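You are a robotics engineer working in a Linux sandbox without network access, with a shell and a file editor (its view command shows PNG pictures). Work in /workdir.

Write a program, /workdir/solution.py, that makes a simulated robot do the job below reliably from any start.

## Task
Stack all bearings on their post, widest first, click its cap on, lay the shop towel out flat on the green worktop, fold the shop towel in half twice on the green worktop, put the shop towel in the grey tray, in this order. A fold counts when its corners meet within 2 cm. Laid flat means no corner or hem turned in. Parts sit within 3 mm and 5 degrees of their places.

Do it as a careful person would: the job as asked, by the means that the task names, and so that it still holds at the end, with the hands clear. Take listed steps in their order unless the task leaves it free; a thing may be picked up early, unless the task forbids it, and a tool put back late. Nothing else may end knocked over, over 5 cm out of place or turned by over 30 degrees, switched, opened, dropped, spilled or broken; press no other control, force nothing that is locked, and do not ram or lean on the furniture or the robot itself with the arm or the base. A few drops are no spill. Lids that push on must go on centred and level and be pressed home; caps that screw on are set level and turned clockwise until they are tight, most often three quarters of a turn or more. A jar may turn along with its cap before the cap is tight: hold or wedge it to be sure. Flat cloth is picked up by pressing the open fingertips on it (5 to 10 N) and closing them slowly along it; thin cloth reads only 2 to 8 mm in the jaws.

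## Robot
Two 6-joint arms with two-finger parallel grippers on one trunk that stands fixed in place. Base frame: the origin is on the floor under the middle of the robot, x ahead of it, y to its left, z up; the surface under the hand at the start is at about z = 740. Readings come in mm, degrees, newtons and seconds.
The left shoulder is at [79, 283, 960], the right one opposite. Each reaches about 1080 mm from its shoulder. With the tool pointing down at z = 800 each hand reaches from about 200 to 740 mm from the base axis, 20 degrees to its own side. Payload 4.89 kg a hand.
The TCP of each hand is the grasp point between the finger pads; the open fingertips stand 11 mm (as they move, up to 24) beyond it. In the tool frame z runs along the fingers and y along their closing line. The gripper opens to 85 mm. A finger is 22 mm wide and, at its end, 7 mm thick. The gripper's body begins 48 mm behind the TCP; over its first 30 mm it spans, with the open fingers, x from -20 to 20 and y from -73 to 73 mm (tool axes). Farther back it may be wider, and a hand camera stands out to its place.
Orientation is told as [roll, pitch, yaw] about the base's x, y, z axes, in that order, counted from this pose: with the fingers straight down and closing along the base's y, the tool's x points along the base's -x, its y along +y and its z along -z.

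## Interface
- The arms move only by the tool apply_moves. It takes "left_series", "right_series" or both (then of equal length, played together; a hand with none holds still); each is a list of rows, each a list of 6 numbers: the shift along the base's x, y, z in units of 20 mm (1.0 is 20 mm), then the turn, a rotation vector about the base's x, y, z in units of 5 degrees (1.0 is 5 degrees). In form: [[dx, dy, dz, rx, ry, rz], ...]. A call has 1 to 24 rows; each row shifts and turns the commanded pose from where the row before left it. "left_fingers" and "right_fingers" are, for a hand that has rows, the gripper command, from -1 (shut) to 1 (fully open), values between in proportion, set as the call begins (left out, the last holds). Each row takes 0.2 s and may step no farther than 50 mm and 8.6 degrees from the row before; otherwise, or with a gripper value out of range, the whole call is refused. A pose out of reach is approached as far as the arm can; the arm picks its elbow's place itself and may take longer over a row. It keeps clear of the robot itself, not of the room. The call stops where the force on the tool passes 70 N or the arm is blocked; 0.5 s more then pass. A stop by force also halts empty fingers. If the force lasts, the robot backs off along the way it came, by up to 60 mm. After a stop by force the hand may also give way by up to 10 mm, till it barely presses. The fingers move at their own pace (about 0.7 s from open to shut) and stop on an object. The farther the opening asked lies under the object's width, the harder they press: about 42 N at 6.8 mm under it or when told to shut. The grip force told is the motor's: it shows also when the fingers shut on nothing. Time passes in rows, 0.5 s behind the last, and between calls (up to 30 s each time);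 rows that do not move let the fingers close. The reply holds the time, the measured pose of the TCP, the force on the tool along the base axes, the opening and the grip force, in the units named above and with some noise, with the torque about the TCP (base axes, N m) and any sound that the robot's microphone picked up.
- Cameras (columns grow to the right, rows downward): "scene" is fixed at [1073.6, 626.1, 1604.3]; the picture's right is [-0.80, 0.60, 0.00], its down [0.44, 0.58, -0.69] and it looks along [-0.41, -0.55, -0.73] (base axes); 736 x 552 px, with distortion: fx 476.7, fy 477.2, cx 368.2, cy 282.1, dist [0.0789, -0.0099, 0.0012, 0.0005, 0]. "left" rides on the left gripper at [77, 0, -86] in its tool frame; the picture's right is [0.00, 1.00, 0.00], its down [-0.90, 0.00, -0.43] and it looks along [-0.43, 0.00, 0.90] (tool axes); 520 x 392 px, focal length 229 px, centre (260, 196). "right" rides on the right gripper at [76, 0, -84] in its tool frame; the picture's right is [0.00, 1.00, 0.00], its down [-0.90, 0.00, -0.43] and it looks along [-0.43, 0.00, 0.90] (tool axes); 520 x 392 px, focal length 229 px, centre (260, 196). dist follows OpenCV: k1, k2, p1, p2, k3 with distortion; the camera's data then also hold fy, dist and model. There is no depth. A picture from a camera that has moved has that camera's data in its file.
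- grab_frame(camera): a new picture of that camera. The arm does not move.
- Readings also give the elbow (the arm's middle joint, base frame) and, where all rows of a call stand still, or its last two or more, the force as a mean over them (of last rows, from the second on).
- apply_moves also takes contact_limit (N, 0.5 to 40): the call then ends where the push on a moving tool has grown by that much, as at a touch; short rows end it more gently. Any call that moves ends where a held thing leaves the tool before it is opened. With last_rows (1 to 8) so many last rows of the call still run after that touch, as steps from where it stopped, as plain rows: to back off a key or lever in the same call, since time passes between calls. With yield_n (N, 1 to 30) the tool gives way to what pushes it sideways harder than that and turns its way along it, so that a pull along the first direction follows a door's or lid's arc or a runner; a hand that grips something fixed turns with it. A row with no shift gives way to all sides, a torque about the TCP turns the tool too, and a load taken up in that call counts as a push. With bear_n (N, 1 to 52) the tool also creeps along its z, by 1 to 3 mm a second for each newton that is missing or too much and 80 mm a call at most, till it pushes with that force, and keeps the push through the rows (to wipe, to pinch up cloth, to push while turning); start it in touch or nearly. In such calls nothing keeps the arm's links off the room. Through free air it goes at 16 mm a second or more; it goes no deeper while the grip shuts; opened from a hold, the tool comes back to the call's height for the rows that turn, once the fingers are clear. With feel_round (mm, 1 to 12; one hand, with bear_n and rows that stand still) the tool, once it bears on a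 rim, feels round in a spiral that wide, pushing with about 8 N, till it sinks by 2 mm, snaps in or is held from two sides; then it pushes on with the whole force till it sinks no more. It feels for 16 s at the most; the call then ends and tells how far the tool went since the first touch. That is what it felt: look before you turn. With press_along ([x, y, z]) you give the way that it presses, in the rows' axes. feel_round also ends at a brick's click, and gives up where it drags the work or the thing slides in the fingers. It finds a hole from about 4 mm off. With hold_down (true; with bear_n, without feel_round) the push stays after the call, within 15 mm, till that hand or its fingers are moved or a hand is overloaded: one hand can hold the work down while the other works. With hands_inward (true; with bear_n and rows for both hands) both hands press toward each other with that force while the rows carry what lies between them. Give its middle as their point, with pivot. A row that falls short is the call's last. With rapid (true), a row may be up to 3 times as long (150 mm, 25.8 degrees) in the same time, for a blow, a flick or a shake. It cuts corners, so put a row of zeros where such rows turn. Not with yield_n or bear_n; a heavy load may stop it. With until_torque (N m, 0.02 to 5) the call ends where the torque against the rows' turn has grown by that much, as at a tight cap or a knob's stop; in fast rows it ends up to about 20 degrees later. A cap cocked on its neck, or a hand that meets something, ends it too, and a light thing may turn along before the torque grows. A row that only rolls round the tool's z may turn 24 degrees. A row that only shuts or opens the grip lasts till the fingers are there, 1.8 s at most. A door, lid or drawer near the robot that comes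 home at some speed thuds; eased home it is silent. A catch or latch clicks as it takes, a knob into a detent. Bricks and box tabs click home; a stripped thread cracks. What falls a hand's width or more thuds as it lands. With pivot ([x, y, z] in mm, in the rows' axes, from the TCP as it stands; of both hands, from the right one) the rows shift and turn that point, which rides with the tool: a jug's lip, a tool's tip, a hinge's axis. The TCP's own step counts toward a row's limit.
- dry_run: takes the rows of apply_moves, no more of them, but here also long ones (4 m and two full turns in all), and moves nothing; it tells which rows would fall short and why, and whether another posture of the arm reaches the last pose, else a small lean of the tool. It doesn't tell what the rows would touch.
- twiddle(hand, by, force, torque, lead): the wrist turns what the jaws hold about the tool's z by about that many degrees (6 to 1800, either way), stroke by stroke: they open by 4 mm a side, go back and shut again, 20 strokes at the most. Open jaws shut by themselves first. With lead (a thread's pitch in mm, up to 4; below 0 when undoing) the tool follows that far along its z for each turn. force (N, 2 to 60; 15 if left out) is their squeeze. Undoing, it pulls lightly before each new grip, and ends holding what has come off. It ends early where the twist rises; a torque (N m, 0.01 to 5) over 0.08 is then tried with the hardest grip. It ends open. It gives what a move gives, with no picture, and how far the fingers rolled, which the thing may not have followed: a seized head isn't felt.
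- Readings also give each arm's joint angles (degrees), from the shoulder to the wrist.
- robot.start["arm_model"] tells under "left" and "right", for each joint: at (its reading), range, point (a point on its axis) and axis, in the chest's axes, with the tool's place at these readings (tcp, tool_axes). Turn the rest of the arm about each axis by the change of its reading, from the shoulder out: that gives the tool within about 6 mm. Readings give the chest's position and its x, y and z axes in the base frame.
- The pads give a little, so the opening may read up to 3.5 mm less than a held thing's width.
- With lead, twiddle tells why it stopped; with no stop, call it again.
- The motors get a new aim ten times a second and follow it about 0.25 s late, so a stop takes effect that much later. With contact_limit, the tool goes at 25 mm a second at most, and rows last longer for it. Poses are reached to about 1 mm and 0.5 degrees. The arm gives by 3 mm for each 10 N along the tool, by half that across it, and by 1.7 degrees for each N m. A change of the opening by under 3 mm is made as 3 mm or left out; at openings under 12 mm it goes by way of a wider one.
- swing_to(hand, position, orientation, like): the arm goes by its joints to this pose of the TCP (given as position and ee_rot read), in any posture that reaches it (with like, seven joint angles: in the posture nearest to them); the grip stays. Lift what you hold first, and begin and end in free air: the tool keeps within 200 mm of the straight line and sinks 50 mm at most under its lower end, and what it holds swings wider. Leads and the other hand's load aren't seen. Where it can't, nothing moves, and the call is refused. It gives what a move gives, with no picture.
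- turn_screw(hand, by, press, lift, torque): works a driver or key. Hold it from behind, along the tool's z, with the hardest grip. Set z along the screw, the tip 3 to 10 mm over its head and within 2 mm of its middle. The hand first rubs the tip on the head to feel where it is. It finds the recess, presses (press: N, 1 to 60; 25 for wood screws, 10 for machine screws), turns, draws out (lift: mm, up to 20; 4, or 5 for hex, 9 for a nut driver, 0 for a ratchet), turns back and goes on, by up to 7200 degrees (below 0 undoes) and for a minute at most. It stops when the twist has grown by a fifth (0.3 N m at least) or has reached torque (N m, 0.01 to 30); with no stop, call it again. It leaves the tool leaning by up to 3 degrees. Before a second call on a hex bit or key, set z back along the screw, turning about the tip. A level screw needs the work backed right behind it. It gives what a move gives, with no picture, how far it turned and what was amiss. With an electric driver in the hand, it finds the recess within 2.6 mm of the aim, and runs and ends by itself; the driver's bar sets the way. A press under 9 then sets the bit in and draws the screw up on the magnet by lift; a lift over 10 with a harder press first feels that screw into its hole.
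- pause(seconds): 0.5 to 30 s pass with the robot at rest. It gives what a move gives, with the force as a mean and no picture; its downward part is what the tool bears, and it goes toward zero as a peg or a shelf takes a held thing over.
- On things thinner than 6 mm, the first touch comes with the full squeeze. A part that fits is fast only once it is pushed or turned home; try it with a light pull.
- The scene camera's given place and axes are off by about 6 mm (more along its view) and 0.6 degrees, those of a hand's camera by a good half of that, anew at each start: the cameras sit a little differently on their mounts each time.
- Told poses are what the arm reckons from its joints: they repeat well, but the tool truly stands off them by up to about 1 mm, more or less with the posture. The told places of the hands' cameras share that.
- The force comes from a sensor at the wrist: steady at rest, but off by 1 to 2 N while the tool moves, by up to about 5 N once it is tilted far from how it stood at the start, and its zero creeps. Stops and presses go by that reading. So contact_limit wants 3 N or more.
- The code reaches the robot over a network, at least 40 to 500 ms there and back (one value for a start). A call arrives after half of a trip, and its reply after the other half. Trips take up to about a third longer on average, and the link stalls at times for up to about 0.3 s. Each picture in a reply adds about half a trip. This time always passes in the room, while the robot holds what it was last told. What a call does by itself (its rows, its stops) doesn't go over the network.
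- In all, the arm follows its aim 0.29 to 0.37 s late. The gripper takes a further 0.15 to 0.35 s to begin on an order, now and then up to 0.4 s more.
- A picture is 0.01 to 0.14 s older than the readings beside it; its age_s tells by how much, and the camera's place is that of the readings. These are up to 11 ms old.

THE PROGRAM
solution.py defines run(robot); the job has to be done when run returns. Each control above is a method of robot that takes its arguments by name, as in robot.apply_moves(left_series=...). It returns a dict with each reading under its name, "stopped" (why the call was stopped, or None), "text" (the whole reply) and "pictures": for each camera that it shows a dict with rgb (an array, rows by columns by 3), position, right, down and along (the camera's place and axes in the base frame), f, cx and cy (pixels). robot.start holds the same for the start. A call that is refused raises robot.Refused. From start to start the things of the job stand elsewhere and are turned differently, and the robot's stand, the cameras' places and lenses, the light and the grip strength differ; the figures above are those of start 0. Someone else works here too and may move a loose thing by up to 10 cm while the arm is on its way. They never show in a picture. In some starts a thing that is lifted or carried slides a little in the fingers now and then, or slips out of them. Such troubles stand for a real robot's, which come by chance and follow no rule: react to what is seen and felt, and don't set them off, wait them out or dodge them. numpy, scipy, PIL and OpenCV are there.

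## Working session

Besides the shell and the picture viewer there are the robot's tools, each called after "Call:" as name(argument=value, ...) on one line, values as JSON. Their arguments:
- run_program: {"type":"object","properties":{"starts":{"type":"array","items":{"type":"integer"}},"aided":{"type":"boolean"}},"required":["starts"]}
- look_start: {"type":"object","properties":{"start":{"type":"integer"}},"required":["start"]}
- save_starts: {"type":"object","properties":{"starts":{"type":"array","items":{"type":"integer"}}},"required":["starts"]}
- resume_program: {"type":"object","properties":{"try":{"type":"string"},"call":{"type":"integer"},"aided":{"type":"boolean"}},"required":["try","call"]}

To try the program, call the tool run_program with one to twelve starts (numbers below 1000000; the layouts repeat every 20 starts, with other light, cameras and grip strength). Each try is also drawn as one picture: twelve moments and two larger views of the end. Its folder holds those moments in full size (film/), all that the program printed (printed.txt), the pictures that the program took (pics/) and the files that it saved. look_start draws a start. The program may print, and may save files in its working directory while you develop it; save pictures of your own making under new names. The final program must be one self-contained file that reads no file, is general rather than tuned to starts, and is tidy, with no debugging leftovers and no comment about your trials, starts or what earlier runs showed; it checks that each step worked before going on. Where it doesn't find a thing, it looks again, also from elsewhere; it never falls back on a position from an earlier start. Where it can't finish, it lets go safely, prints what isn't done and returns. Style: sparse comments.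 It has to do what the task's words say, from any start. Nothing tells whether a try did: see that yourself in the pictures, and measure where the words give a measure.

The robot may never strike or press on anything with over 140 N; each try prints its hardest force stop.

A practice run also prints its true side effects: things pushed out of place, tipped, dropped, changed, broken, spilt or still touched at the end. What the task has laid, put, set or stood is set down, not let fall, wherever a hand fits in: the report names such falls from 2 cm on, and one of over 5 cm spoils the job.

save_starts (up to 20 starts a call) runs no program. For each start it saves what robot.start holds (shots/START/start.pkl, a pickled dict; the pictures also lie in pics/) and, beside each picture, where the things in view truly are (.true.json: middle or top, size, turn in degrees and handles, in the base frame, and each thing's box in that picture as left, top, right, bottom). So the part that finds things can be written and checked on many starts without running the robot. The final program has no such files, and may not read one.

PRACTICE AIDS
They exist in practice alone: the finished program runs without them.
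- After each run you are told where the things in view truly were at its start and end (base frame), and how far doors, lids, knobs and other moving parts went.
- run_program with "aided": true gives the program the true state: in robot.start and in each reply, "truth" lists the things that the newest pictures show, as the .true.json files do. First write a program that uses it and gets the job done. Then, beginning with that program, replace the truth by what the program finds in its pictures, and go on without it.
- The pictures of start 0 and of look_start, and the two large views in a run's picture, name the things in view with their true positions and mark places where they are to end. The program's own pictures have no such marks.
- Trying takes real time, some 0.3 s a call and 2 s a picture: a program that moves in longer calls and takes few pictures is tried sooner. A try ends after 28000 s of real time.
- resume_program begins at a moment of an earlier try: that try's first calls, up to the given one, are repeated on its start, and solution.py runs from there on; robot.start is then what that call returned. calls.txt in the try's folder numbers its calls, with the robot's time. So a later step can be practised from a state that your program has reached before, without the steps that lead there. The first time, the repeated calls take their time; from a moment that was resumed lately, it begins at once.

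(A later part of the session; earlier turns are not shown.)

```bash
cd /workdir && cat src/p5_cloth.py src/p6_towel.py src/p7_flat.py
```

```text
TOWEL = 400.0
CHECK = 50.0
STRIPE = 5.0


def cloth_mask(plan):
    """The largest patch of red checks, with the pale stripes along its hems."""
    red, yellow, light = chroma(plan.rgb)
    core = morph((red > 0.075) & (yellow < 0.55 * red) & plan.seen, cv2.MORPH_OPEN, 5)
    core = ndimage.binary_fill_holes(largest(morph(core, cv2.MORPH_CLOSE, 17)))
    if not core.any():
        return core
    rim = morph(core, cv2.MORPH_DILATE, 13) & (red > -0.005) & (yellow < np.maximum(0.085, 0.8 * red)) & plan.seen
    rim &= (red > 0.03) | (light > np.median(light[core]))
    return ndimage.binary_fill_holes(largest(morph(core | rim, cv2.MORPH_OPEN, 3)))


class Cloth:
    """The towel's outline in a plan, and the corners that lie free on the worktop."""

    def __init__(self, plan):
        self.plan, self.mask = plan, cloth_mask(plan)
        self.found = self.whole = self.mask.sum() > 0.04 * TOWEL ** 2
        if not self.found:
            return
        self.whole = plan.seen[morph(self.mask, cv2.MORPH_DILATE, 7)].all() and not (
            self.mask[[0, -1]].any() or self.mask[:, [0, -1]].any())
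        self.points = plan.place(np.argwhere(self.mask))
        self.centre = self.points.mean(0)
        self.cover = len(self.points) / TOWEL ** 2
        self.box = rectangle(plan.outline(self.mask))
        self.fill = len(self.points) / self.box.sides.prod()
        self.edge = self.evenly(plan.outline(self.mask))
        self.stripes = self.paleness()
        self.corners = self.free_corners()
        self.frame = [self.box_corner(*signs) for signs in ((-1, -1), (-1, 1), (1, 1), (1, -1))]
        self.sides = [norm(a.tip - b.tip) for a, b in zip(self.frame, self.frame[1:] + self.frame[:1])]

    def paleness(self):
        """A mix of red and green in which towel and worktop are equally dark and the stripes stand out."""
        rgb = cv2.GaussianBlur(self.plan.rgb, (0, 0), 0.8)
        beside = morph(self.mask, cv2.MORPH_DILATE, 25) & ~self.mask & self.plan.seen
        contrast = np.median(rgb[self.mask], 0) - np.median(rgb[beside], 0)
        mix = np.clip(contrast[0] / max(-contrast[1], 1.0), 1.0, 4.0)
        return np.log(rgb[..., 0] + mix * rgb[..., 1] + 20)

    @staticmethod
    def evenly(outline):
        """The outline smoothed, anticlockwise, one point a millimetre."""
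        if cv2.contourArea(outline.astype(np.float32), True) < 0:
            outline = outline[::-1]
        outline = ndimage.gaussian_filter1d(outline, 1.2, axis=0, mode="wrap")
        closed = np.vstack([outline, outline[:1]])
        run = np.r_[0, np.cumsum(np.linalg.norm(np.diff(closed, axis=0), axis=1))]
        at = np.arange(0, run[-1], 1.0)
        return np.stack([np.interp(at, run, closed[:, k]) for k in (0, 1)], 1)

    def around(self, point, radius=35):
        """The way into the cloth from a point of its outline, and the share of cloth about it."""
        near = self.points[np.linalg.norm(self.points - point, axis=1) < radius]
        return unit(near.mean(0) - point), len(near) / (np.pi * radius ** 2)

    def box_corner(self, *signs):
        """Where the two hems near a corner of the box would meet, and how far the cloth falls short of it."""
        inward = -np.array(signs)[:, None] * self.box.axes
        rough = self.box.centre - self.box.sides / 2 @ inward
        local = (self.edge - rough) @ inward.T
        lines = []
        for k in (0, 1):
            hem = self.edge[(local[:, k] > 38) & (local[:, k] < 140) & (local[:, 1 - k] < np.minimum(local[:, k], 50))]
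            if len(hem) < 40:
                return Item(tip=rough, hems=inward, inward=unit(inward.sum(0)), end=rough, blunt=np.inf)
            line = cv2.fitLine(hem.astype(np.float32), cv2.DIST_L1, 0, 0.01, 0.01).ravel().astype(float)
            lines.append((line[2:], line[:2] * np.sign(line[:2] @ inward[k])))
        (a, u), (b, v) = lines
        tip = a + u * np.linalg.lstsq(np.c_[u, -v], b - a, rcond=None)[0][0]
        end = self.edge[np.linalg.norm(self.edge - tip, axis=1).argmin()]
        blunt = norm(end - tip) * (self.plan.values(self.mask * 1.0, tip[None])[0] < 0.5)
        return Item(tip=tip, hems=np.array([u, v]), inward=unit(u + v), end=end, blunt=blunt)

    def free_corners(self):
        edge, n = self.edge, len(self.edge)
        ahead, behind = np.roll(edge, -25, 0) - edge, np.roll(edge, 25, 0) - edge
        angle = (np.degrees(np.arctan2(behind[:, 1], behind[:, 0]) - np.arctan2(ahead[:, 1], ahead[:, 0]))) % 360
        corners = []
        for k in np.flatnonzero((angle == ndimage.minimum_filter1d(angle, 31, mode="wrap")) & (angle < 125)):
            lines, bent = [], 0.0
            for way in (1, -1):
                arm = edge[(k + way * np.arange(6, 38)) % n]
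                along = np.linalg.svd(arm - arm.mean(0))[2][0]
                along = along * np.sign(along @ (arm[-1] - arm[0]))
                lines.append((arm.mean(0), along))
                bent = max(bent, float(np.std((arm - arm.mean(0)) @ perp(along))))
            (a, u), (b, v) = lines
            skew = abs(np.degrees(np.arcsin(np.clip(u @ v, -1, 1))))
            if skew > 28 or bent > 2.5:
                continue
            tip = a + u * np.linalg.solve(np.c_[u, -v], b - a)[0]
            blunt = norm(tip - edge[k])
            match, lined = self.pattern(tip, u, v)
            quality = match - 0.008 * skew - 0.08 * bent - 0.03 * max(0.0, blunt - 3)
            corners.append(Item(tip=tip, hems=(u, v), inward=unit(u + v), kind=sum(lined) % 2, quality=quality))
        return sorted(corners, key=lambda c: -c.quality)

    def pattern(self, tip, u, v):
        """How well the checks fit a true corner here, and which of its hems carry a stripe."""
        s = np.arange(1.5, 64.0)
        patch = tip + s[:, None, None] * u + s[None, :, None] * v
        valid = self.plan.values(self.mask.astype(np.float32), patch) > 0.99
        if valid.mean() < 0.5:
            return 0.0, (0, 0)
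        seen = self.plan.values(self.stripes, patch)
        seen = seen - ndimage.gaussian_filter(seen * valid, 9) / (ndimage.gaussian_filter(valid * 1.0, 9) + 1e-6)
        seen = seen[valid] - seen[valid].mean()
        best = (0.0, (0, 0))
        for lined in itertools.product((0, 1), repeat=2):
            for slack in itertools.product((-2.0, 0.0, 2.0), repeat=2):
                bands = []
                for has, off in zip(lined, slack):
                    middles = (STRIPE / 2 + 0.5, CHECK + 2 + off) if has else (CHECK - 1 + off,)
                    bands.append(sum(np.exp(-0.5 * ((s - m) / 2.6) ** 2) for m in middles))
                model = np.maximum(bands[0][:, None], bands[1][None, :])[valid]
                best = max(best, (float(unit(model - model.mean()) @ unit(seen)), lined))
        return best

    def top_corner(self, corner):
        """Where the checks of the uppermost layer put its corner, near a given one."""
        offsets, across, lines = np.arange(-24.0, 25), np.arange(26.0, 116, 3), []
        for u, v in (corner.hems, corner.hems[::-1]):
            slopes = np.linspace(-0.12, 0.12, 9)
            depth = offsets[:, None, None, None] + slopes[:, None, None] * across + np.array([[CHECK + 1], [2 * CHECK + 1]])
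            on, before, behind = (self.plan.values(self.stripes, corner.tip + (depth[..., None] + aside) * u + across[:, None] * v)
                                  for aside in (0, -7, 7))
            fit = (on - np.maximum(before, behind)).mean((2, 3))
            best, slope_index = np.unravel_index(fit.argmax(), fit.shape)
            lines.append(offsets[best] + slopes[slope_index] * 35)
        return corner.tip + np.array(lines) @ corner.hems


def corner_seen(view, corner, z):
    """A corner of the towel as a near view shows its hems, or None if there is none close to where it is expected."""
    plan = Plan([view], corner.tip - 110, corner.tip + 110, z)
    mask, steps, shift = cloth_mask(plan) * 1.0, np.arange(-40.0, 40), np.zeros(2)
    for k in (0, 1):
        rays = corner.tip + np.arange(28.0, 70, 2)[:, None, None] * corner.hems[1 - k] + steps[:, None] * corner.hems[k]
        inside, seen = plan.values(mask, rays) > 0.5, plan.values(plan.seen * 1.0, rays) > 0.99
        first = inside.argmax(1)
        clear = (first > 4) & seen[np.arange(len(first)), first - 4]
        shift[k] = np.median(steps[first[clear]]) - 0.5 if clear.sum() > 4 else np.nan
    if np.isnan(shift).all():
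        return None
    return Item(**{**vars(corner), "tip": corner.tip + np.nan_to_num(shift) @ corner.hems, "shift": shift})
LAYER = 1.4
HOVER = 150.0
TOUCH = TOP + tip_reach(0)
SQUARE = np.array([(1, 1), (1, -1), (-1, -1), (-1, 1)])
PARK = {"left": pose((430, 470), 1050), "right": pose((430, -520), 1050)}


def hold_at(point, inward, depth=19.0, width=44.0, layers=1, kind=None, worth=0.0):
    """A pinch at the towel's outline: one finger just outside it, the other pushing cloth against it."""
    return Item(point=point, inward=inward, xy=point + depth * inward, width=width, layers=layers, kind=kind,
                worth=worth, step=(layers - 0.6) * LAYER * (depth < width / 2))


class ClothHands:
    """What the two hands do with cloth."""

    def __init__(self, rig, bench):
        self.rig, self.bench = rig, bench

    @property
    def spot(self):
        """Where the open towel is to lie."""
        return self.bench.place_for(max(425, self.bench.front + 25) + TOWEL / 2, TOWEL / 2 * SQUARE)

    def rise(self, hands=HANDS):
        low = {hand: at_height(p, TOUCH + HOVER) for hand in hands if (p := self.rig.pose(hand))[2] < TOUCH + HOVER - 12}
        if low:
            self.rig.follow({hand: [p] for hand, p in low.items()})

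    def go(self, poses, openings=None):
        """Up above the post, then across."""
        self.rise(poses)
        return self.rig.travel(poses, openings)

    def glide(self, ends, rows):
        """Moves from pose to pose in a number of rows, starting and ending gently."""
        starts = {hand: self.rig.pose(hand) for hand in ends}
        return self.rig.follow({h: starts[h] + eased(rows)[:, None] * (p - starts[h]) for h, p in ends.items()})

    def survey(self, layers=1, place=None, views=()):
        """The towel as seen from above, with any views already taken; if it is not all in sight, the worktop is searched."""
        rig, bench = self.rig, self.bench
        x, y = self.spot if place is None else place
        views, z = list(views), bench.floor((x, y)) + 0.6 + LAYER * layers
        for stand in pose((max(x - 70, 380), y), 1090, pitch=8), pose((min(x + 190, 760), y), 1070, pitch=5):
            self.go({"left": PARK["left"], "right": stand}, WIDE_OPEN)
            views.append(rig.look("right"))
        bench.find_tray(views)
        cloth = Cloth(Plan(views, (bench.front - 20, y - 330), (x + 380, y + 330), z))
        if not cloth.whole:
            views += overview(rig)
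            half = bench.worktop.sides / 2 + 20
            cloth = Cloth(Plan(views, bench.worktop.centre - half, bench.worktop.centre + half, z))
        dbg_views("survey", views, spot=(x, y), front=bench.front, mount=rig.mount, z=z)
        dbg_towel("survey")
        if not cloth.found:
            raise Unfinished("the towel is not in sight")
        dbg("survey", _COUNT["survey"], rig.state["clock"], cloth.cover, cloth.fill, np.round(cloth.sides), np.array([c.blunt for c in cloth.frame]), cloth.box.centre, heading(cloth.box.axes[0]), bench.clearance(cloth.edge).min())
        dbg_cloth(cloth)
        return cloth

    def stances(self, hand, hold, later=0.0):
        """Poses for a pinch, the outer finger lower by the cloth's thickness; first the one that suits a later turn."""
        middle = self.rig.neutral_yaw(hand, hold.xy) - later / 2
        yaw = middle + wrap(heading(hold.inward) + 90 - middle, 180)
        lean = np.degrees(hold.step / (hold.width + 7))
        poses = [pose(hold.xy, self.bench.floor(hold.xy) + tip_reach(0), y, roll=lean * (direction(y + 90) @ hold.inward))
                 for y in (yaw, yaw - 180 * np.sign(yaw - middle))]
        return [p for p in poses if abs(p[5] - middle) + abs(later) / 2 < 172 and self.bench.clear(p, hold.width)]

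    def arrange(self, holds, later=None, sequel=None):
        """Poses for taking the holds such that the arms can also follow the sequel, or None."""
        options = [self.stances(hand, hold, (later or {}).get(hand, 0.0)) for hand, hold in holds.items()]
        for choice in itertools.product(*options):
            poses = dict(zip(holds, choice))
            after = sequel(poses) if sequel else dict.fromkeys(poses, ())
            if after and self.rig.reaches({hand: [shifted(p, dz=HOVER), p, *after[hand]] for hand, p in poses.items()}):
                return poses
        return None

    def hover(self, poses, openings):
        return self.go({hand: shifted(p, dz=HOVER) for hand, p in poses.items()}, openings)

    def pinch(self, holds, poses, attempts=2):
        """From above, presses the fingertips on the cloth and shuts them; True if every hand has cloth."""
        rig, todo = self.rig, dict(poses)
        for attempt in range(attempts):
            widths = {hand: holds[hand].width + 8 * attempt for hand in todo}
            near = {h: shifted(p, dz=4 + LAYER * holds[h].layers + tip_reach(widths[h]) - tip_reach(0)) for h, p in todo.items()}
            rig.move({hand: shifted(p, dz=22) for hand, p in near.items()}, widths, step=32)
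            rig.move(near, step=8, contact_limit=14)
            rig.stay(todo, 6, bear_n=8)
            if any(rig.pose(hand)[2] > p[2] + 22 for hand, p in todo.items()):
                return False
            rig.stay(todo, 3, dict.fromkeys(todo, 0), bear_n=8)
            rig.move({hand: shifted(p, dz=14) for hand, p in todo.items()}, dict.fromkeys(todo, 0), step=8)
            if any(rig.opening(hand) > 4.5 for hand in todo):
                rig.stay(todo, 3, dict.fromkeys(todo, 0))
            todo = {h: shifted(p, *(3 * holds[h].inward)) for h, p in todo.items() if not self.has_cloth(h)}
            if not todo:
                return True
        return False

    def has_cloth(self, hand):
        return 0.95 < self.rig.opening(hand) < 16

    def let_go(self, hands, opening=32):
        self.rig.grip(dict.fromkeys(hands, opening))
        self.rise(hands)

    def smooth(self, corner, layers=1):
        """With one fingertip, strokes a corner outward just above the cloth and pats it down."""
        rig, straight = self.rig, unit(corner.tip - corner.end - 8 * corner.inward)
        hands = sorted(HANDS, key=lambda hand: -SIDE[hand] * straight[1])
        for hand, swerve, width in itertools.product(hands, (0, 25, -25), (60, -60)):
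            out = turned(straight, swerve)
            end = corner.tip - 13 * straight
            back = -max(42, 2 * corner.blunt + 14) * out
            hold = hold_at(end, -np.sign(width) * out, abs(width) / 2 + 3.5, abs(width))
            hold.step = 11.0
            poses = self.arrange({hand: hold}, sequel=lambda p: {hand: [shifted(p[hand], *back)]})
            if not poses:
                continue
            low = shifted(poses[hand], dz=hold.step / 2 + tip_reach(hold.width) - tip_reach(0) + 3.2 + layers * LAYER)
            dbg("smooth", corner.tip, corner.blunt, hand, swerve, width)
            if self.hover({hand: shifted(low, *back)}, {hand: hold.width}):
                if rig.move({hand: [shifted(low, *back, dz=dz) for dz in (40, 10, 0)]}) and rig.move({hand: low}, step=10):
                    rig.stay([hand], 3, bear_n=3, press_along=DOWN)
                rig.move({hand: [shifted(low, dz=dz) for dz in (6, 30)]})
                self.go({hand: PARK[hand]})
            return True
        return False

    def slide(self, cloth, goal, angle, layers):
        """Presses the towel with both hands and slides it to the goal, turning it where there is room."""
        rig, start = self.rig, cloth.box.centre
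        lever = np.array([0.0, 130.0] if layers == 1 else [70.0, 55.0] if angle < 45 else [-70.0, 55.0])
        low = TOP + tip_reach(30) + layers * LAYER - 1.5
        outline = (cloth.edge[::15] - start).T

        def stages(via):
            legs = ((start, 0), (via, 0), (via, angle), (goal, angle))
            return [(start, 0.0)] + [(a + t * (b - a), u + t * (v - u)) for (a, u), (b, v) in zip(legs, legs[1:])
                                     for t in eased(2 + int(norm(b - a) / 22 + abs(v - u) / 7))]

        def bother(via):
            room = [self.bench.clearance(middle + turned(outline[..., None], a)).min() for middle, a in stages(via)]
            return np.maximum(0, 14 - np.array(room)).sum() + 0.05 * (norm(via - start) + norm(goal - via))

        vias = [goal] + [start + shift for shift in itertools.product(range(-90, 181, 30), range(-90, 121, 15))]
        for via in sorted(vias, key=bother)[:10] + [goal]:
            ways = {hand: [pose(middle + SIDE[hand] * turned(lever, a - angle), low, heading(lever) + a - angle - 90 - 90 * SIDE[hand])
                           for middle, a in stages(via)] for hand in HANDS}
            if rig.reaches({hand: [shifted(way[0], dz=HOVER), *way[::3], way[-1]] for hand, way in ways.items()}):
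                dbg("slide", start, via, goal, angle, bother(via))
                if not self.hover({hand: way[0] for hand, way in ways.items()}, dict.fromkeys(HANDS, 30)):
                    return False
                if rig.move({hand: [shifted(way[0], dz=dz) for dz in (40, 10, 0)] for hand, way in ways.items()}, step=24):
                    rig.follow(ways)
                rig.move({hand: [shifted(rig.pose(hand), dz=dz) for dz in (20, HOVER)] for hand in HANDS})
                return True
        return False


def is_open(cloth):
    return cloth.cover > 0.9 and min(cloth.sides) > 0.92 * TOWEL and max(cloth.sides) < 1.05 * TOWEL


def is_flat(cloth):
    return (is_open(cloth) and cloth.cover > 0.95 and min(cloth.sides) > 0.955 * TOWEL
            and all(corner.blunt < 11.5 for corner in cloth.frame))


class Spreader(ClothHands):
    """Lays the towel out flat: takes it by two points, stretches it in the air and draws it out, till it is."""

    def __init__(self, rig, bench):
        super().__init__(rig, bench)
        self.chance = np.random.default_rng(1)
        self.placed, self.released = [], []
        self.doubt = 0.05

    def holds(self, cloth):
        """Places to take the towel by: its corners, as far as they are known, and points of its outline."""
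        corners = [hold_at(c.tip, c.inward, kind=c.kind, worth=min(c.quality, 0.7) / 0.7)
                   for c in cloth.corners if c.quality > 0.36]
        if is_open(cloth):
            sure = [any(norm(hold.point - c.tip) < 20 for hold in corners) for c in cloth.frame]
            return [hold_at(c.end, c.inward, kind=k % 2, worth=max(0.0, 0.7 - c.blunt / 35) + 0.3 * sure[k])
                    for k, c in enumerate(cloth.frame)], []
        for place, kind in self.placed:
            near = cloth.edge[np.linalg.norm(cloth.edge - place, axis=1) < 45]
            if len(near) and all(norm(c.point - place) > 60 for c in corners):
                point = min(near[::3], key=lambda p: cloth.around(p)[1])
                corners.append(hold_at(point, cloth.around(point)[0], 22, 50, kind=kind, worth=0.6))
        others = []
        for point in cloth.edge[::20]:
            inward, share = cloth.around(point)
            if share < 0.53 and all(norm(c.point - point) > 70 for c in corners):
                others.append(hold_at(point, inward, 22, 54, worth=0.5 - share))
        return corners, others

    def pairs(self, cloth):
        """Holds for the left and the right hand, and whether they turn the towel over; the most promising first."""
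        corners, others = self.holds(cloth)
        rated, luck = [], 0.5 if is_open(cloth) else self.chance.normal(0, self.doubt)
        for a, b in itertools.combinations(corners + others, 2):
            chord, hem = b.xy - a.xy, a.kind is not None and b.kind is not None
            if norm(chord) < 150 or hem and (a.kind == b.kind or norm(chord) > TOWEL + 10):
                continue
            rating = a.worth + b.worth + min(norm(chord), 330) / 400
            rating -= 1.2 * (sum(any(norm(hold.xy - place) < 60 for place in self.released) for hold in (a, b)) == 2)
            if a.kind is not None:
                rating += 2.0 if hem else 0.8 * min(abs(unit(chord) @ perp(unit(cloth.centre - a.xy))), 0.55) / 0.55
            for left, right in ((a, b), (b, a)):
                across = unit(left.xy - right.xy)
                flips = (cloth.centre - left.xy) @ perp(across) < 0
                if across[1] > -0.35:
                    bonus = 0.25 * across[1] + flips * (0.7 * hem + luck) + self.chance.normal(0, 0.05)
                    rated.append((rating + bonus, {"left": left, "right": right}, flips))
        return [entry[1:] for entry in sorted(rated, key=lambda r: -r[0])]

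    @staticmethod
    def turns(holds, flips):
        """How far each wrist turns between taking the towel and laying it out."""
        chord = holds["left"].xy - holds["right"].xy
        slants = {hand: wrap(heading(hold.inward) - heading(chord) + 90) for hand, hold in holds.items()}
        return {hand: wrap(90 - heading(chord)) - 2 * angle * (flips and abs(angle) < 70) for hand, angle in slants.items()}

    def abreast(self, centre, z, span, angle, yaws):
        """Poses of the hands at the ends of a chord that points from the right hand to the left."""
        poses = {}
        for hand, yaw in yaws.items():
            xy = centre + SIDE[hand] * span / 2 * direction(angle)
            middle = self.rig.neutral_yaw(hand, xy)
            poses[hand] = pose(xy, z, np.clip(yaw, middle - 168, middle + 168))
        return poses

    def lifting(self, poses, turns):
        """The way from a pinch up to where the towel hangs free, across the place for it."""
        chord = (poses["left"] - poses["right"])[:2]
        start, angle, span = (poses["left"] + poses["right"])[:2] / 2, heading(chord), norm(chord)
        aloft, slack = self.spot - (150, 0), max(min(span, 300), 0.8 * span)
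        path = [self.abreast(start + t * (aloft - start), TOUCH + 14 + min(1.0, 0.25 + t) * (TOWEL + 6),
                             span + t * (slack - span), angle + t * wrap(90 - angle),
                             {hand: poses[hand][5] + t * turns[hand] for hand in HANDS}) for t in np.r_[0, eased(10)]]
        return {hand: [p[hand] for p in path] for hand in HANDS}

    def laying(self, span, yaws):
        """The way that draws the hanging towel out, away from the robot; it is shallow where the hem lands."""
        end = self.spot + (TOWEL / 2 - 24, 0)
        path = [self.abreast(end - ((1 - t) * (TOWEL + 60), 0),
                             TOUCH + np.interp(t, (0, 0.03, 0.27, 0.98), (TOWEL + 20, TOWEL + 2, TOWEL - 52, 14)),
                             min(span, np.interp(t, (0.45, 0.8), (span, TOWEL + 10))), 90, yaws) for t in np.r_[0, eased(22)]]
        return {hand: [p[hand] for p in path] for hand in yaws}

    def choose(self, cloth):
        """Holds, poses and wrist turns for spreading; one hand alone if the towel is folded or too far for the other."""
        folded = cloth.cover < 0.62 and cloth.fill > 0.87 and self.chance.random() < 0.8
        for holds, flips in [] if folded else self.pairs(cloth)[:16]:
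            turns = self.turns(holds, flips)

            def sequel(poses):
                up = self.lifting(poses, turns)
                down = self.laying(350, {hand: poses[hand][5] + turns[hand] for hand in HANDS})
                return {hand: [up[hand][5], up[hand][-1], down[hand][0], down[hand][-1]] for hand in HANDS}

            poses = self.arrange(holds, turns, sequel)
            if poses:
                dbg("spread", [(h.xy.round(), h.kind, round(float(h.worth), 2)) for h in holds.values()], np.round(list(turns.values())), flips)
                return holds, poses, turns
        top_layer = [hold_at(c.end, c.inward, 75, 64, 3) for c in cloth.frame]
        by_outline = sorted(itertools.chain(*self.holds(cloth)), key=lambda hold: -hold.worth)[:8]
        for hold, hand in itertools.product(top_layer + by_outline if folded else by_outline + top_layer, HANDS[::-1]):
            poses = self.arrange({hand: hold})
            if poses:
                dbg("spread alone", hand, hold.xy.round(), folded)
                return {hand: hold}, poses, {hand: -poses[hand][5]}
        raise Unfinished("the towel is out of reach")

    def stretch(self):
        """Draws the hands apart till the cloth is taut."""
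        ends = {hand: self.rig.pose(hand) for hand in HANDS}
        chord = (ends["left"] - ends["right"])[:2]
        extra = (1.4 * TOWEL - norm(chord)) / 2 * unit(chord)
        self.rig.move({hand: shifted(p, *(SIDE[hand] * extra)) for hand, p in ends.items()}, step=6, contact_limit=3.5)

    def spread(self, cloth):
        rig = self.rig
        holds, poses, turns = self.choose(cloth)
        self.placed, self.released = [], []
        self.doubt = min(self.doubt + 0.12, 0.9)
        if not self.hover(poses, {hand: hold.width for hand, hold in holds.items()}):
            return
        self.pinch(holds, poses, 3)
        if any(map(self.has_cloth, holds)):
            if len(holds) == 2:
                rig.follow(self.lifting(poses, turns))
            else:
                self.glide({hand: shifted(p, dz=TOWEL + 20) for hand, p in poses.items()}, 10)
        if len(holds) == 2 and all(map(self.has_cloth, holds)):
            self.stretch()
        holding = [hand for hand in holds if self.has_cloth(hand)]
        span = norm((rig.pose("left") - rig.pose("right"))[:2]) - 8 if len(holding) == 2 else 0.0
        dbg("   taut", span, holding)
        if len(holding) == 1:
            self.go({hand: PARK[hand] for hand in HANDS if hand not in holding}, None)
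        if holding:
            path = self.laying(span, {hand: poses[hand][5] + turns[hand] for hand in holding})
            self.glide({hand: way[0] for hand, way in path.items()}, 7)
            rig.follow({hand: way[:1] * 2 + way for hand, way in path.items()})
            self.released = [rig.pose(hand)[:2] for hand in holding]
            known = [hand for hand in holding if holds[hand].kind is not None and self.has_cloth(hand)]
            self.placed = [(rig.pose(hand)[:2] + (12, 12 * SIDE[hand]), holds[hand].kind) for hand in known if len(known) == 1]
        self.let_go(holds)

    def in_place(self, cloth):
        room = self.bench.clearance(self.spot + 1.96 * (cloth.edge - cloth.box.centre) / 2).min()
        return (self.bench.clearance(cloth.edge).min() > min(room - 6, 0) and abs(heading(cloth.box.axes[0])) < 6
                and abs(cloth.box.centre[0] - self.spot[0]) < 25 and abs(cloth.box.centre[1] - self.spot[1]) < 30)

    def flatten(self, tries):
        """Gives the towel as it lies flat, with the corners by which it was drawn out on its far side."""
        for _ in range(tries):
            cloth = self.survey()
            rough = [c for c in cloth.frame if c.blunt > 11.5 or any(norm(c.tip - place) < 70 for place in self.released)]
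            if rough and is_open(cloth) and max(c.blunt for c in rough) < 60:
                self.go(PARK)
                for corner in rough:
                    self.smooth(corner)
                cloth = self.survey()
            if is_flat(cloth) and self.released and not self.in_place(cloth):
                self.slide(cloth, self.spot, -heading(cloth.box.axes[0]), 1)
                cloth = self.survey()
            if is_flat(cloth) and self.released and self.in_place(cloth):
                return cloth
            self.spread(cloth)
        raise Unfinished("the towel does not lie flat")
```

```bash
cd /workdir && cat src/p3_parts.py
```

```text
# Each seal's look is given in logarithms: red over green, green over blue, brightness.
BEARINGS = [Item(name=name + "-sealed bearing", width=width, bore=bore, height=height, seal=seal)
            for name, width, bore, height, seal in (
                ("white", 55, 30, 13, (0.01, 0.02, 5.6)), ("black", 52, 25, 15, (0.04, 0.05, 4.6)),
                ("blue", 47, 20, 14, (-0.18, -0.3, 5.0)), ("red", 40, 17, 12, (0.58, 0.08, 4.95)),
                ("green", 35, 15, 11, (-0.22, 0.2, 4.8)), ("orange", 32, 12, 10, (0.33, 0.36, 5.25)),
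                ("brown", 26, 10, 8, (0.15, 0.1, 4.95)))]
CAP = Item(name="cap", width=24, height=18)
POST = Item(width=80, foot=14, tip=96, outline=((40, 0), (28, 42), (20, 65), (16, 102)))
BOARD = Item(sides=np.array([320.0, 210.0]), height=9)
TRAY = Item(sides=np.array([271.0, 271.0]), height=34, floor=4)
DECK = TOP + BOARD.height
RIM = TOP + TRAY.height


def spokes(normals, count=32):
    """Unit vectors all round each normal."""
    u = np.cross(np.where(abs(normals[:, 1:2]) < 0.9, (0, 1, 0), (1, 0, 0)), normals)
    u /= np.linalg.norm(u, axis=1, keepdims=True)
    angles = np.linspace(0, 2 * np.pi, count, endpoint=False)[:, None]
    return u[:, None] * np.cos(angles) + np.cross(normals, u)[:, None] * np.sin(angles)


def leaning(slopes):
    normals = np.c_[slopes, np.ones(len(slopes))]
    return normals / np.linalg.norm(normals, axis=1, keepdims=True)


def face_support(views, part, guesses):
    """How well a bearing's four circles and its seal show, for guesses of the middle and slope of its face."""
    radii = (part.bore + (part.width - part.bore) * np.array([0, 0.28, 0.715, 1])) / 2 + (0.7, 0, 0, -0.5)
    round_about = spokes(leaning(guesses[:, 3:]))
    out = np.tile(round_about, (1, 4, 1))
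    points = guesses[:, None, :3] + np.repeat(radii, 32)[:, None] * out
    seal = guesses[:, None, :3] + radii[1:3].mean() * round_about
    tones = np.hstack([view.sample(seal, view.tones()) for view in views])
    looks = np.dstack([-np.diff(tones), tones.mean(-1)])
    likeness = np.clip(0.5 - np.linalg.norm((looks - part.seal) * (1, 1, 0.3), axis=-1), 0, 0.42)
    return support([edge_strength(view, points, out) for view in views]) + 0.8 * support([likeness])


def fit_face(views, part, top, spread, normal=UP, rounds=12):
    """The middle and the normal of a bearing's upper face near a guess, and how clearly it shows."""
    shift, rise, tilt = spread
    start, spread = np.r_[top, normal[:2] / normal[2]], np.array([shift, shift, rise, tilt, tilt])
    best, score = climb(lambda guesses: face_support(views, part, guesses)
                        - 0.002 * np.square((guesses - start) / spread).sum(1), start, spread, rounds)
    normal = leaning(best[None, 3:])[0]
    return Item(part=part, top=best[:3], foot=best[:3] - part.height * normal, normal=normal, score=score)


def round_spots(views, low, high, count):
    """Places that circular edges run round, the clearest first."""
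    offsets = np.arange(-27, 28)[:, None] + 1j * np.arange(-27, 28)
    kernel = np.exp(-2j * np.angle(offsets)) * ((abs(offsets) > 3) & (abs(offsets) < 27)) / (abs(offsets) + 3)
    heat = 0
    for view in views:
        plan = Plan([view], low, high, DECK + 11)
        tones = np.log(cv2.GaussianBlur(plan.rgb, (0, 0), 0.7) + 30)
        edges = ((np.gradient(tones, axis=0) + 1j * np.gradient(tones, axis=1)) ** 2).sum(-1)
        edges *= morph(plan.seen, cv2.MORPH_ERODE, 7) / np.sqrt(abs(edges) + 0.002)
        heat = np.maximum(heat, ndimage.gaussian_filter(fftconvolve(edges, kernel, "same").real, 1.0))
    peaks = np.argwhere((heat == ndimage.maximum_filter(heat, 31)) & (heat > 2.0))
    return plan.place(sorted(peaks, key=lambda cell: -heat[tuple(cell)])[:count])


COMPASS = np.array([direction(angle) for angle in range(0, 360, 15)])


def cap_patch(view, near, within):
    """The cap's yellow patch in a view: where it lies, and how far it extends each way in pixels; or None."""
    tones = np.log(cv2.GaussianBlur(view.rgb.astype(np.float32), (0, 0), 0.6) + 15)
    yellow, red = tones[..., 1] - tones[..., 2], tones[..., 0] - tones[..., 1]
    labels, count = ndimage.label(morph((yellow > 0.4) & (red > -0.05) & (red < 0.13 + 0.3 * yellow), cv2.MORPH_OPEN, 3))
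    for label in 1 + np.argsort(-np.bincount(labels.ravel(), minlength=count + 1)[1:])[:8]:
        patch = labels == label
        place = view.on_plane(np.argwhere(patch).mean(0)[::-1], near[2])
        area = patch.sum() * (norm(place - view.origin) / view.focal[0]) ** 2
        about = morph(patch, cv2.MORPH_DILATE, 7)
        if norm(place - near) < within and 230 < area < 1100 and view.free[patch].all():
            blue = np.exp(-yellow)
            level = (np.median(blue[patch]) + np.median(blue[morph(about, cv2.MORPH_DILATE, 5) & ~about])) / 2
            fine = cv2.resize((level - blue) * about - 0.1 * ~about, None, fx=3, fy=3)
            pixels = (np.argwhere(largest(fine > 0))[:, ::-1] - 1) / 3
            return Item(place=place, extents=(pixels @ COMPASS.T).max(0) + 0.1)
    return None


def fit_cap(views, near, within, axes_to_try=(UP,), upright=False):
    """The cap's middle and axis from its outlines, or None; if it is known to be upright, so is its height."""
    seen = [(view, patch) for view in views if (patch := cap_patch(view, near, within))]
    if not seen:
        return None
    rims = np.array([(12, 7.8), (10.8, 9), (12, -7.8), (10.8, -9)])

    def misfit(guess):
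        axis = unit(guess[3:])
        points = (guess[:3] + rims[:, :1, None] * spokes(axis[None]) + rims[:, 1:, None] * axis).reshape(-1, 3)
        off = [(view.project(points) @ COMPASS.T).max(0) - patch.extents for view, patch in seen]
        known = np.r_[guess[2] - near[2], 10 * axis[:2]] * ((20, 20, 20) if upright else (0.25, 0, 0))
        return np.r_[np.concatenate(off) / 0.4, norm(guess[3:]) - 1, known]

    fits = [least_squares(misfit, np.r_[seen[0][1].place, unit(axis + (0.05, 0.03, 0.02))], loss="soft_l1", max_nfev=40)
            for axis in axes_to_try]
    best = min(fits, key=lambda fit: fit.cost)
    return cap_at(best.x[:3], unit(best.x[3:]) * np.copysign(1, best.x[5]), best.cost / len(best.fun))


def cap_at(centre, normal, misfit=0.0):
    half = CAP.height / 2 * normal
    return Item(part=CAP, centre=centre, normal=normal, top=centre + half, foot=centre - half, misfit=misfit)


def held_cap(view, top):
    """The upright cap between the fingers, from the rim of its top near a guess; or None."""
    out = spokes(UP[None], 48)

    def score(guesses):
        rim = np.c_[guesses, np.full(len(guesses), top[2] - 1.2)][:, None] + CAP.width / 2 * out
        step = view.sample(rim - 0.7 * out, view.tones()) - view.sample(rim + 0.7 * out, view.tones())
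        return support([np.clip(step[..., 1] - step[..., 2], 0, 0.3)])

    best, clarity = climb(score, top[:2], (2.5, 2.5), 8)
    dbg("   cap held", best - top[:2], clarity)
    return cap_at(np.r_[best, top[2] - CAP.height / 2], UP) if clarity > 0.12 else None


def closed_end_first(views, cap):
    """The cap with its normal pointing out of the closed end, as told by the end that is seen best."""
    view, way = max(itertools.product(views, (1, -1)), key=lambda c: c[1] * unit(c[0].origin - cap.centre) @ cap.normal)
    end = cap.centre + way * CAP.height / 2 * cap.normal
    light = view.sample(end + np.array([1.5, 3.0, 6.5, 8.0])[:, None, None] * spokes(cap.normal[None]), view.tones())
    light = light[..., :2].mean(-1)
    contrast = np.nanmean(abs(light[:2] - np.nanmedian(light[2:])))
    dbg("   end contrast", contrast, way, way * unit(view.origin - cap.centre) @ cap.normal)
    return cap_at(cap.centre, cap.normal * (-way if contrast > 0.09 else way), cap.misfit)


def fit_post(views, place, spread=1.5):
    """Where the post's blue foot stands near a guess of the middle of its top, and how clearly its rim shows."""
    out = spokes(UP[None], 64)

    def score(guesses):
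        rim = np.c_[guesses, np.full(len(guesses), place[2] - 0.5)][:, None] + POST.width / 2 * out
        steps = []
        for view in views:
            points = rim - (POST.foot - 1) * UP * (((view.origin - rim) * out).sum(-1, keepdims=True) > 0)
            half = 1.0 * norm(place - view.origin) / view.focal[0]
            step = view.sample(points + half * out, view.tones()) - view.sample(points - half * out, view.tones())
            steps.append(np.clip(step[..., 0] - step[..., 2], 0, None))
        return support(steps)

    best, clarity = climb(score, place[:2], (spread, spread), 8)
    return np.r_[best, place[2]], clarity


def blue_disc(plan):
    """The middle of the patch that looks most like the post's foot."""
    red, yellow, _ = chroma(plan.rgb)
    blue = (red + yellow < -0.015) & (yellow < 0.01) & plan.seen
    reach = int(62 / plan.scale)
    radius = plan.scale * np.hypot(*np.ogrid[-reach:reach + 1, -reach:reach + 1])
    kernel = 1.0 * ((radius > 24) & (radius < POST.width / 2)) - 0.5 * ((radius > 44) & (radius < 62))
    heat = fftconvolve(blue * 1.0, kernel, "same")
    return plan.place(np.unravel_index(heat.argmax(), heat.shape))


def fit_box(views, box, guesses):
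    """The place of a box of known size that stands out best from the green, near one of the guesses [x, y, yaw]."""
    along = np.linspace(-0.45, 0.45, 20)[:, None]
    normals = np.repeat([(1, 0), (0, 1), (-1, 0), (0, -1)], 20, 0)
    outline = (normals / 2 + np.tile(along, (4, 1)) * normals[:, ::-1]) * box.sides

    def score(boxes, reach):
        turn = np.exp(1j * np.radians(boxes[:, 2:]))
        points, out = (boxes[:, :2] @ (1, 1j))[:, None] + turn * (outline @ (1, 1j)), turn * (normals @ (1, 1j))
        points = np.dstack([points.real, points.imag, np.full(points.shape, TOP)])
        out = np.dstack([out.real, out.imag, 0 * out.real])
        steps = []
        for view in views:
            edge = points + box.height * UP * (((view.origin - points) * out).sum(-1, keepdims=True) < 0)
            beyond, within = (view.sample(edge + way * reach * out, view.tones()) for way in (1, -1))
            steps.append(np.clip((beyond - within) @ (-1.0, 1.2, -0.2), -0.1, 0.24))
        return support(steps)

    best = guesses[score(np.array(guesses), 16).argmax()]
    for reach in (12, 5, 2):
        best = climb(lambda boxes: score(boxes, reach), best, (reach, reach, reach / 3), 6)[0]
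    first = direction(best[2])
    return Item(centre=best[:2], axes=np.array([first, perp(first)]), sides=box.sides, yaw=best[2],
                score=score(best[None], 6)[0])


def outside(box, xy):
    """How far places lie outside a rectangle; below zero within it."""
    beyond = abs((np.asarray(xy)[..., :2] - box.centre) @ box.axes.T) - box.sides / 2
    return np.linalg.norm(np.maximum(beyond, 0), axis=-1) + np.minimum(beyond.max(-1), 0)


def overview(rig, shift=0.0):
    """Views of the whole worktop from both hands."""
    views = []
    for left, right, pitch in (((500, 330), (500, -130), 18), ((720, 170), (720, -330), -6), ((480, 60), (500, -560), 18)):
        stands = {"left": pose(left, 1100, 0, pitch), "right": pose(right, 1100, 0, pitch)}
        rig.travel({hand: shifted(p, -abs(shift), shift, -abs(shift)) for hand, p in stands.items()}, WIDE_OPEN)
        for hand in HANDS:
            rig.calibrate(hand)
            views.append(rig.look(hand))
    dbg_views("overview", views, mount=rig.mount)
    return views


class Bench:
    """Where the worktop and the fixed things on it are, from an overview."""

    def __init__(self, views):
        area = (120, -1000), (1150, 700), TOP, 2.0
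        self.plan = plan = Plan(views, *area)
        bare = largest(morph(np.any([greens(Plan([view], *area).rgb) for view in views], 0), cv2.MORPH_OPEN, 5))
        if bare.sum() < 4e4:
            raise Unfinished("the green worktop is not in sight")
        cells = np.argwhere(bare)
        rows, columns = bare[bare.sum(1) > 100], bare[:, bare.sum(0) > 100]
        near = plan.place((np.percentile(columns.argmax(0), 25), np.percentile(rows.argmax(1), 25)))
        far = plan.place((cells[:, 0].max(), rows.shape[1] - np.percentile(rows[:, ::-1].argmax(1), 25)))
        self.front = near[0]
        self.worktop = Item(centre=(near + far) / 2, axes=np.eye(2), sides=far - near)
        self.places = plan.place(np.moveaxis(np.indices(bare.shape), 0, -1))
        covered = ~bare & morph(plan.seen, cv2.MORPH_ERODE, 7) & (outside(self.worktop, self.places) < -6)
        red, yellow, _ = chroma(plan.rgb, 2)
        warmth = red + yellow - np.median((red + yellow)[bare])
        towel = morph((red > 0.1) & (yellow < 0.5 * red), cv2.MORPH_OPEN, 3)
        towel = morph(largest(morph(towel, cv2.MORPH_CLOSE, 11)), cv2.MORPH_DILATE, 25)
        self.board = fit_box(views, BOARD, self.guesses(covered & ~towel & (warmth > 0.085) & (yellow > 0.05)))
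        self.tray = fit_box(views, TRAY, self.guesses(covered & (abs(warmth - 0.03) < 0.05)))
        other = covered & ~towel & (outside(self.board, self.places) > 45) & (outside(self.tray, self.places) > 15)
        self.room = 2.0 * ndimage.distance_transform_edt(~morph(other, cv2.MORPH_OPEN, 9))
        self.post = None
        self.find_post(views)

    def guesses(self, mask):
        mask = ndimage.binary_fill_holes(largest(morph(mask, cv2.MORPH_OPEN, 5)))
        if mask.sum() < 4000:
            raise Unfinished("the board or the tray is not in sight")
        steps = range(-120, 121, 20)
        return np.r_[rectangle(self.places[mask]).centre, 0] + list(itertools.product(steps, steps, range(0, 180, 9)))

    def floor(self, xy):
        return DECK if outside(self.board, xy) < 0 else TOP + TRAY.floor * (outside(self.tray, xy) < 0)

    def find_tray(self, views):
        """Notes the tray's new place and gives True, if the views show that it was moved."""
        known = np.r_[self.tray.centre, self.tray.yaw]
        steps = range(-112, 113, 16)
        near, far = (fit_box(views, TRAY, known + np.array(list(offsets)))
                     for offsets in ([(0, 0, 0)], itertools.product(steps, steps, range(-42, 43, 7))))
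        found = far if far.score > near.score + 0.03 else near
        moved = found.score > 0.12 and (norm(found.centre - known[:2]) > 12 or abs(found.yaw - known[2]) > 5)
        dbg("   tray", known, near.centre, near.score * 100, far.centre, far.score * 100, moved)
        if moved:
            self.tray = found
        return moved

    def find_post(self, views):
        """Notes the middle of the top of the post's foot, if the views show it."""
        guess = blue_disc(Plan(views, self.board.centre - 270, self.board.centre + 270, DECK + POST.foot, 1.5))
        post, clarity = fit_post(views, np.r_[guess, self.floor(guess) + POST.foot], 3.0)
        dbg("   post", post, clarity)
        if clarity > 0.12:
            self.post = post
        elif self.post is None:
            raise Unfinished("the post is not in sight")
        return clarity > 0.12

    def gap(self, p, opening, loose=(), post=True):
        """How far a hand at this pose keeps off the things on the worktop; loose ones are (place, radius, top)."""
        pads = [(x, way * (opening / 2 + 3.5), tip_reach(opening) - back, 4)
                for way in (1, -1) for x in (-7, 0, 7) for back in (4, 16, 30)]
        shape = np.vstack([pads, HAND_BALLS[1:]])
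        middles = p[:3] + shape[:, :3] @ axes(p).T
        xy = middles[:, :2]
        if post:
            loose = [*loose, *((self.post, radius, self.post[2] + top) for radius, top in POST.outline)]
        things = [(outside(self.board, xy), DECK), (abs(outside(self.tray, xy) + 3) - 3, RIM),
                  (self.plan.values(self.room, xy) + 0.5, TOP + 60),
                  *((np.linalg.norm(xy - place[:2], axis=1) - radius, top) for place, radius, top in loose)]
        return min((np.hypot(np.maximum(aside, 0), np.maximum(middles[:, 2] - top, 0)) - shape[:, 3]).min()
                   for aside, top in things)

    def clear(self, p, opening):
        return self.gap(p, opening) > 0.5

    def clearance(self, xy):
        """How far places on the worktop lie from the things on it and from its edge."""
        return np.min([outside(self.board, xy), outside(self.tray, xy), -outside(self.worktop, xy),
                       self.plan.values(self.room, xy)], 0)

    def place_for(self, x, outline):
        """A place for an outline between board and tray, as far toward the robot's middle as a margin allows."""
        edges = np.vstack([np.linspace(a, b, 20) for a, b in zip(outline, np.roll(outline, 1, 0))])
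        places = [np.array([x, y]) for y in np.arange(self.tray.centre[1] + 170, self.board.centre[1] - 140)]
        return max(places, key=lambda place: min(self.clearance(place + edges).min(), 40) - 0.02 * abs(place[1]))


def find_bench(rig):
    """Looks the worktop over, from other places if need be."""
    for shift in (0, 50):
        try:
            return Bench(overview(rig, shift))
        except Unfinished:
            continue
    return Bench(overview(rig, -70))
```

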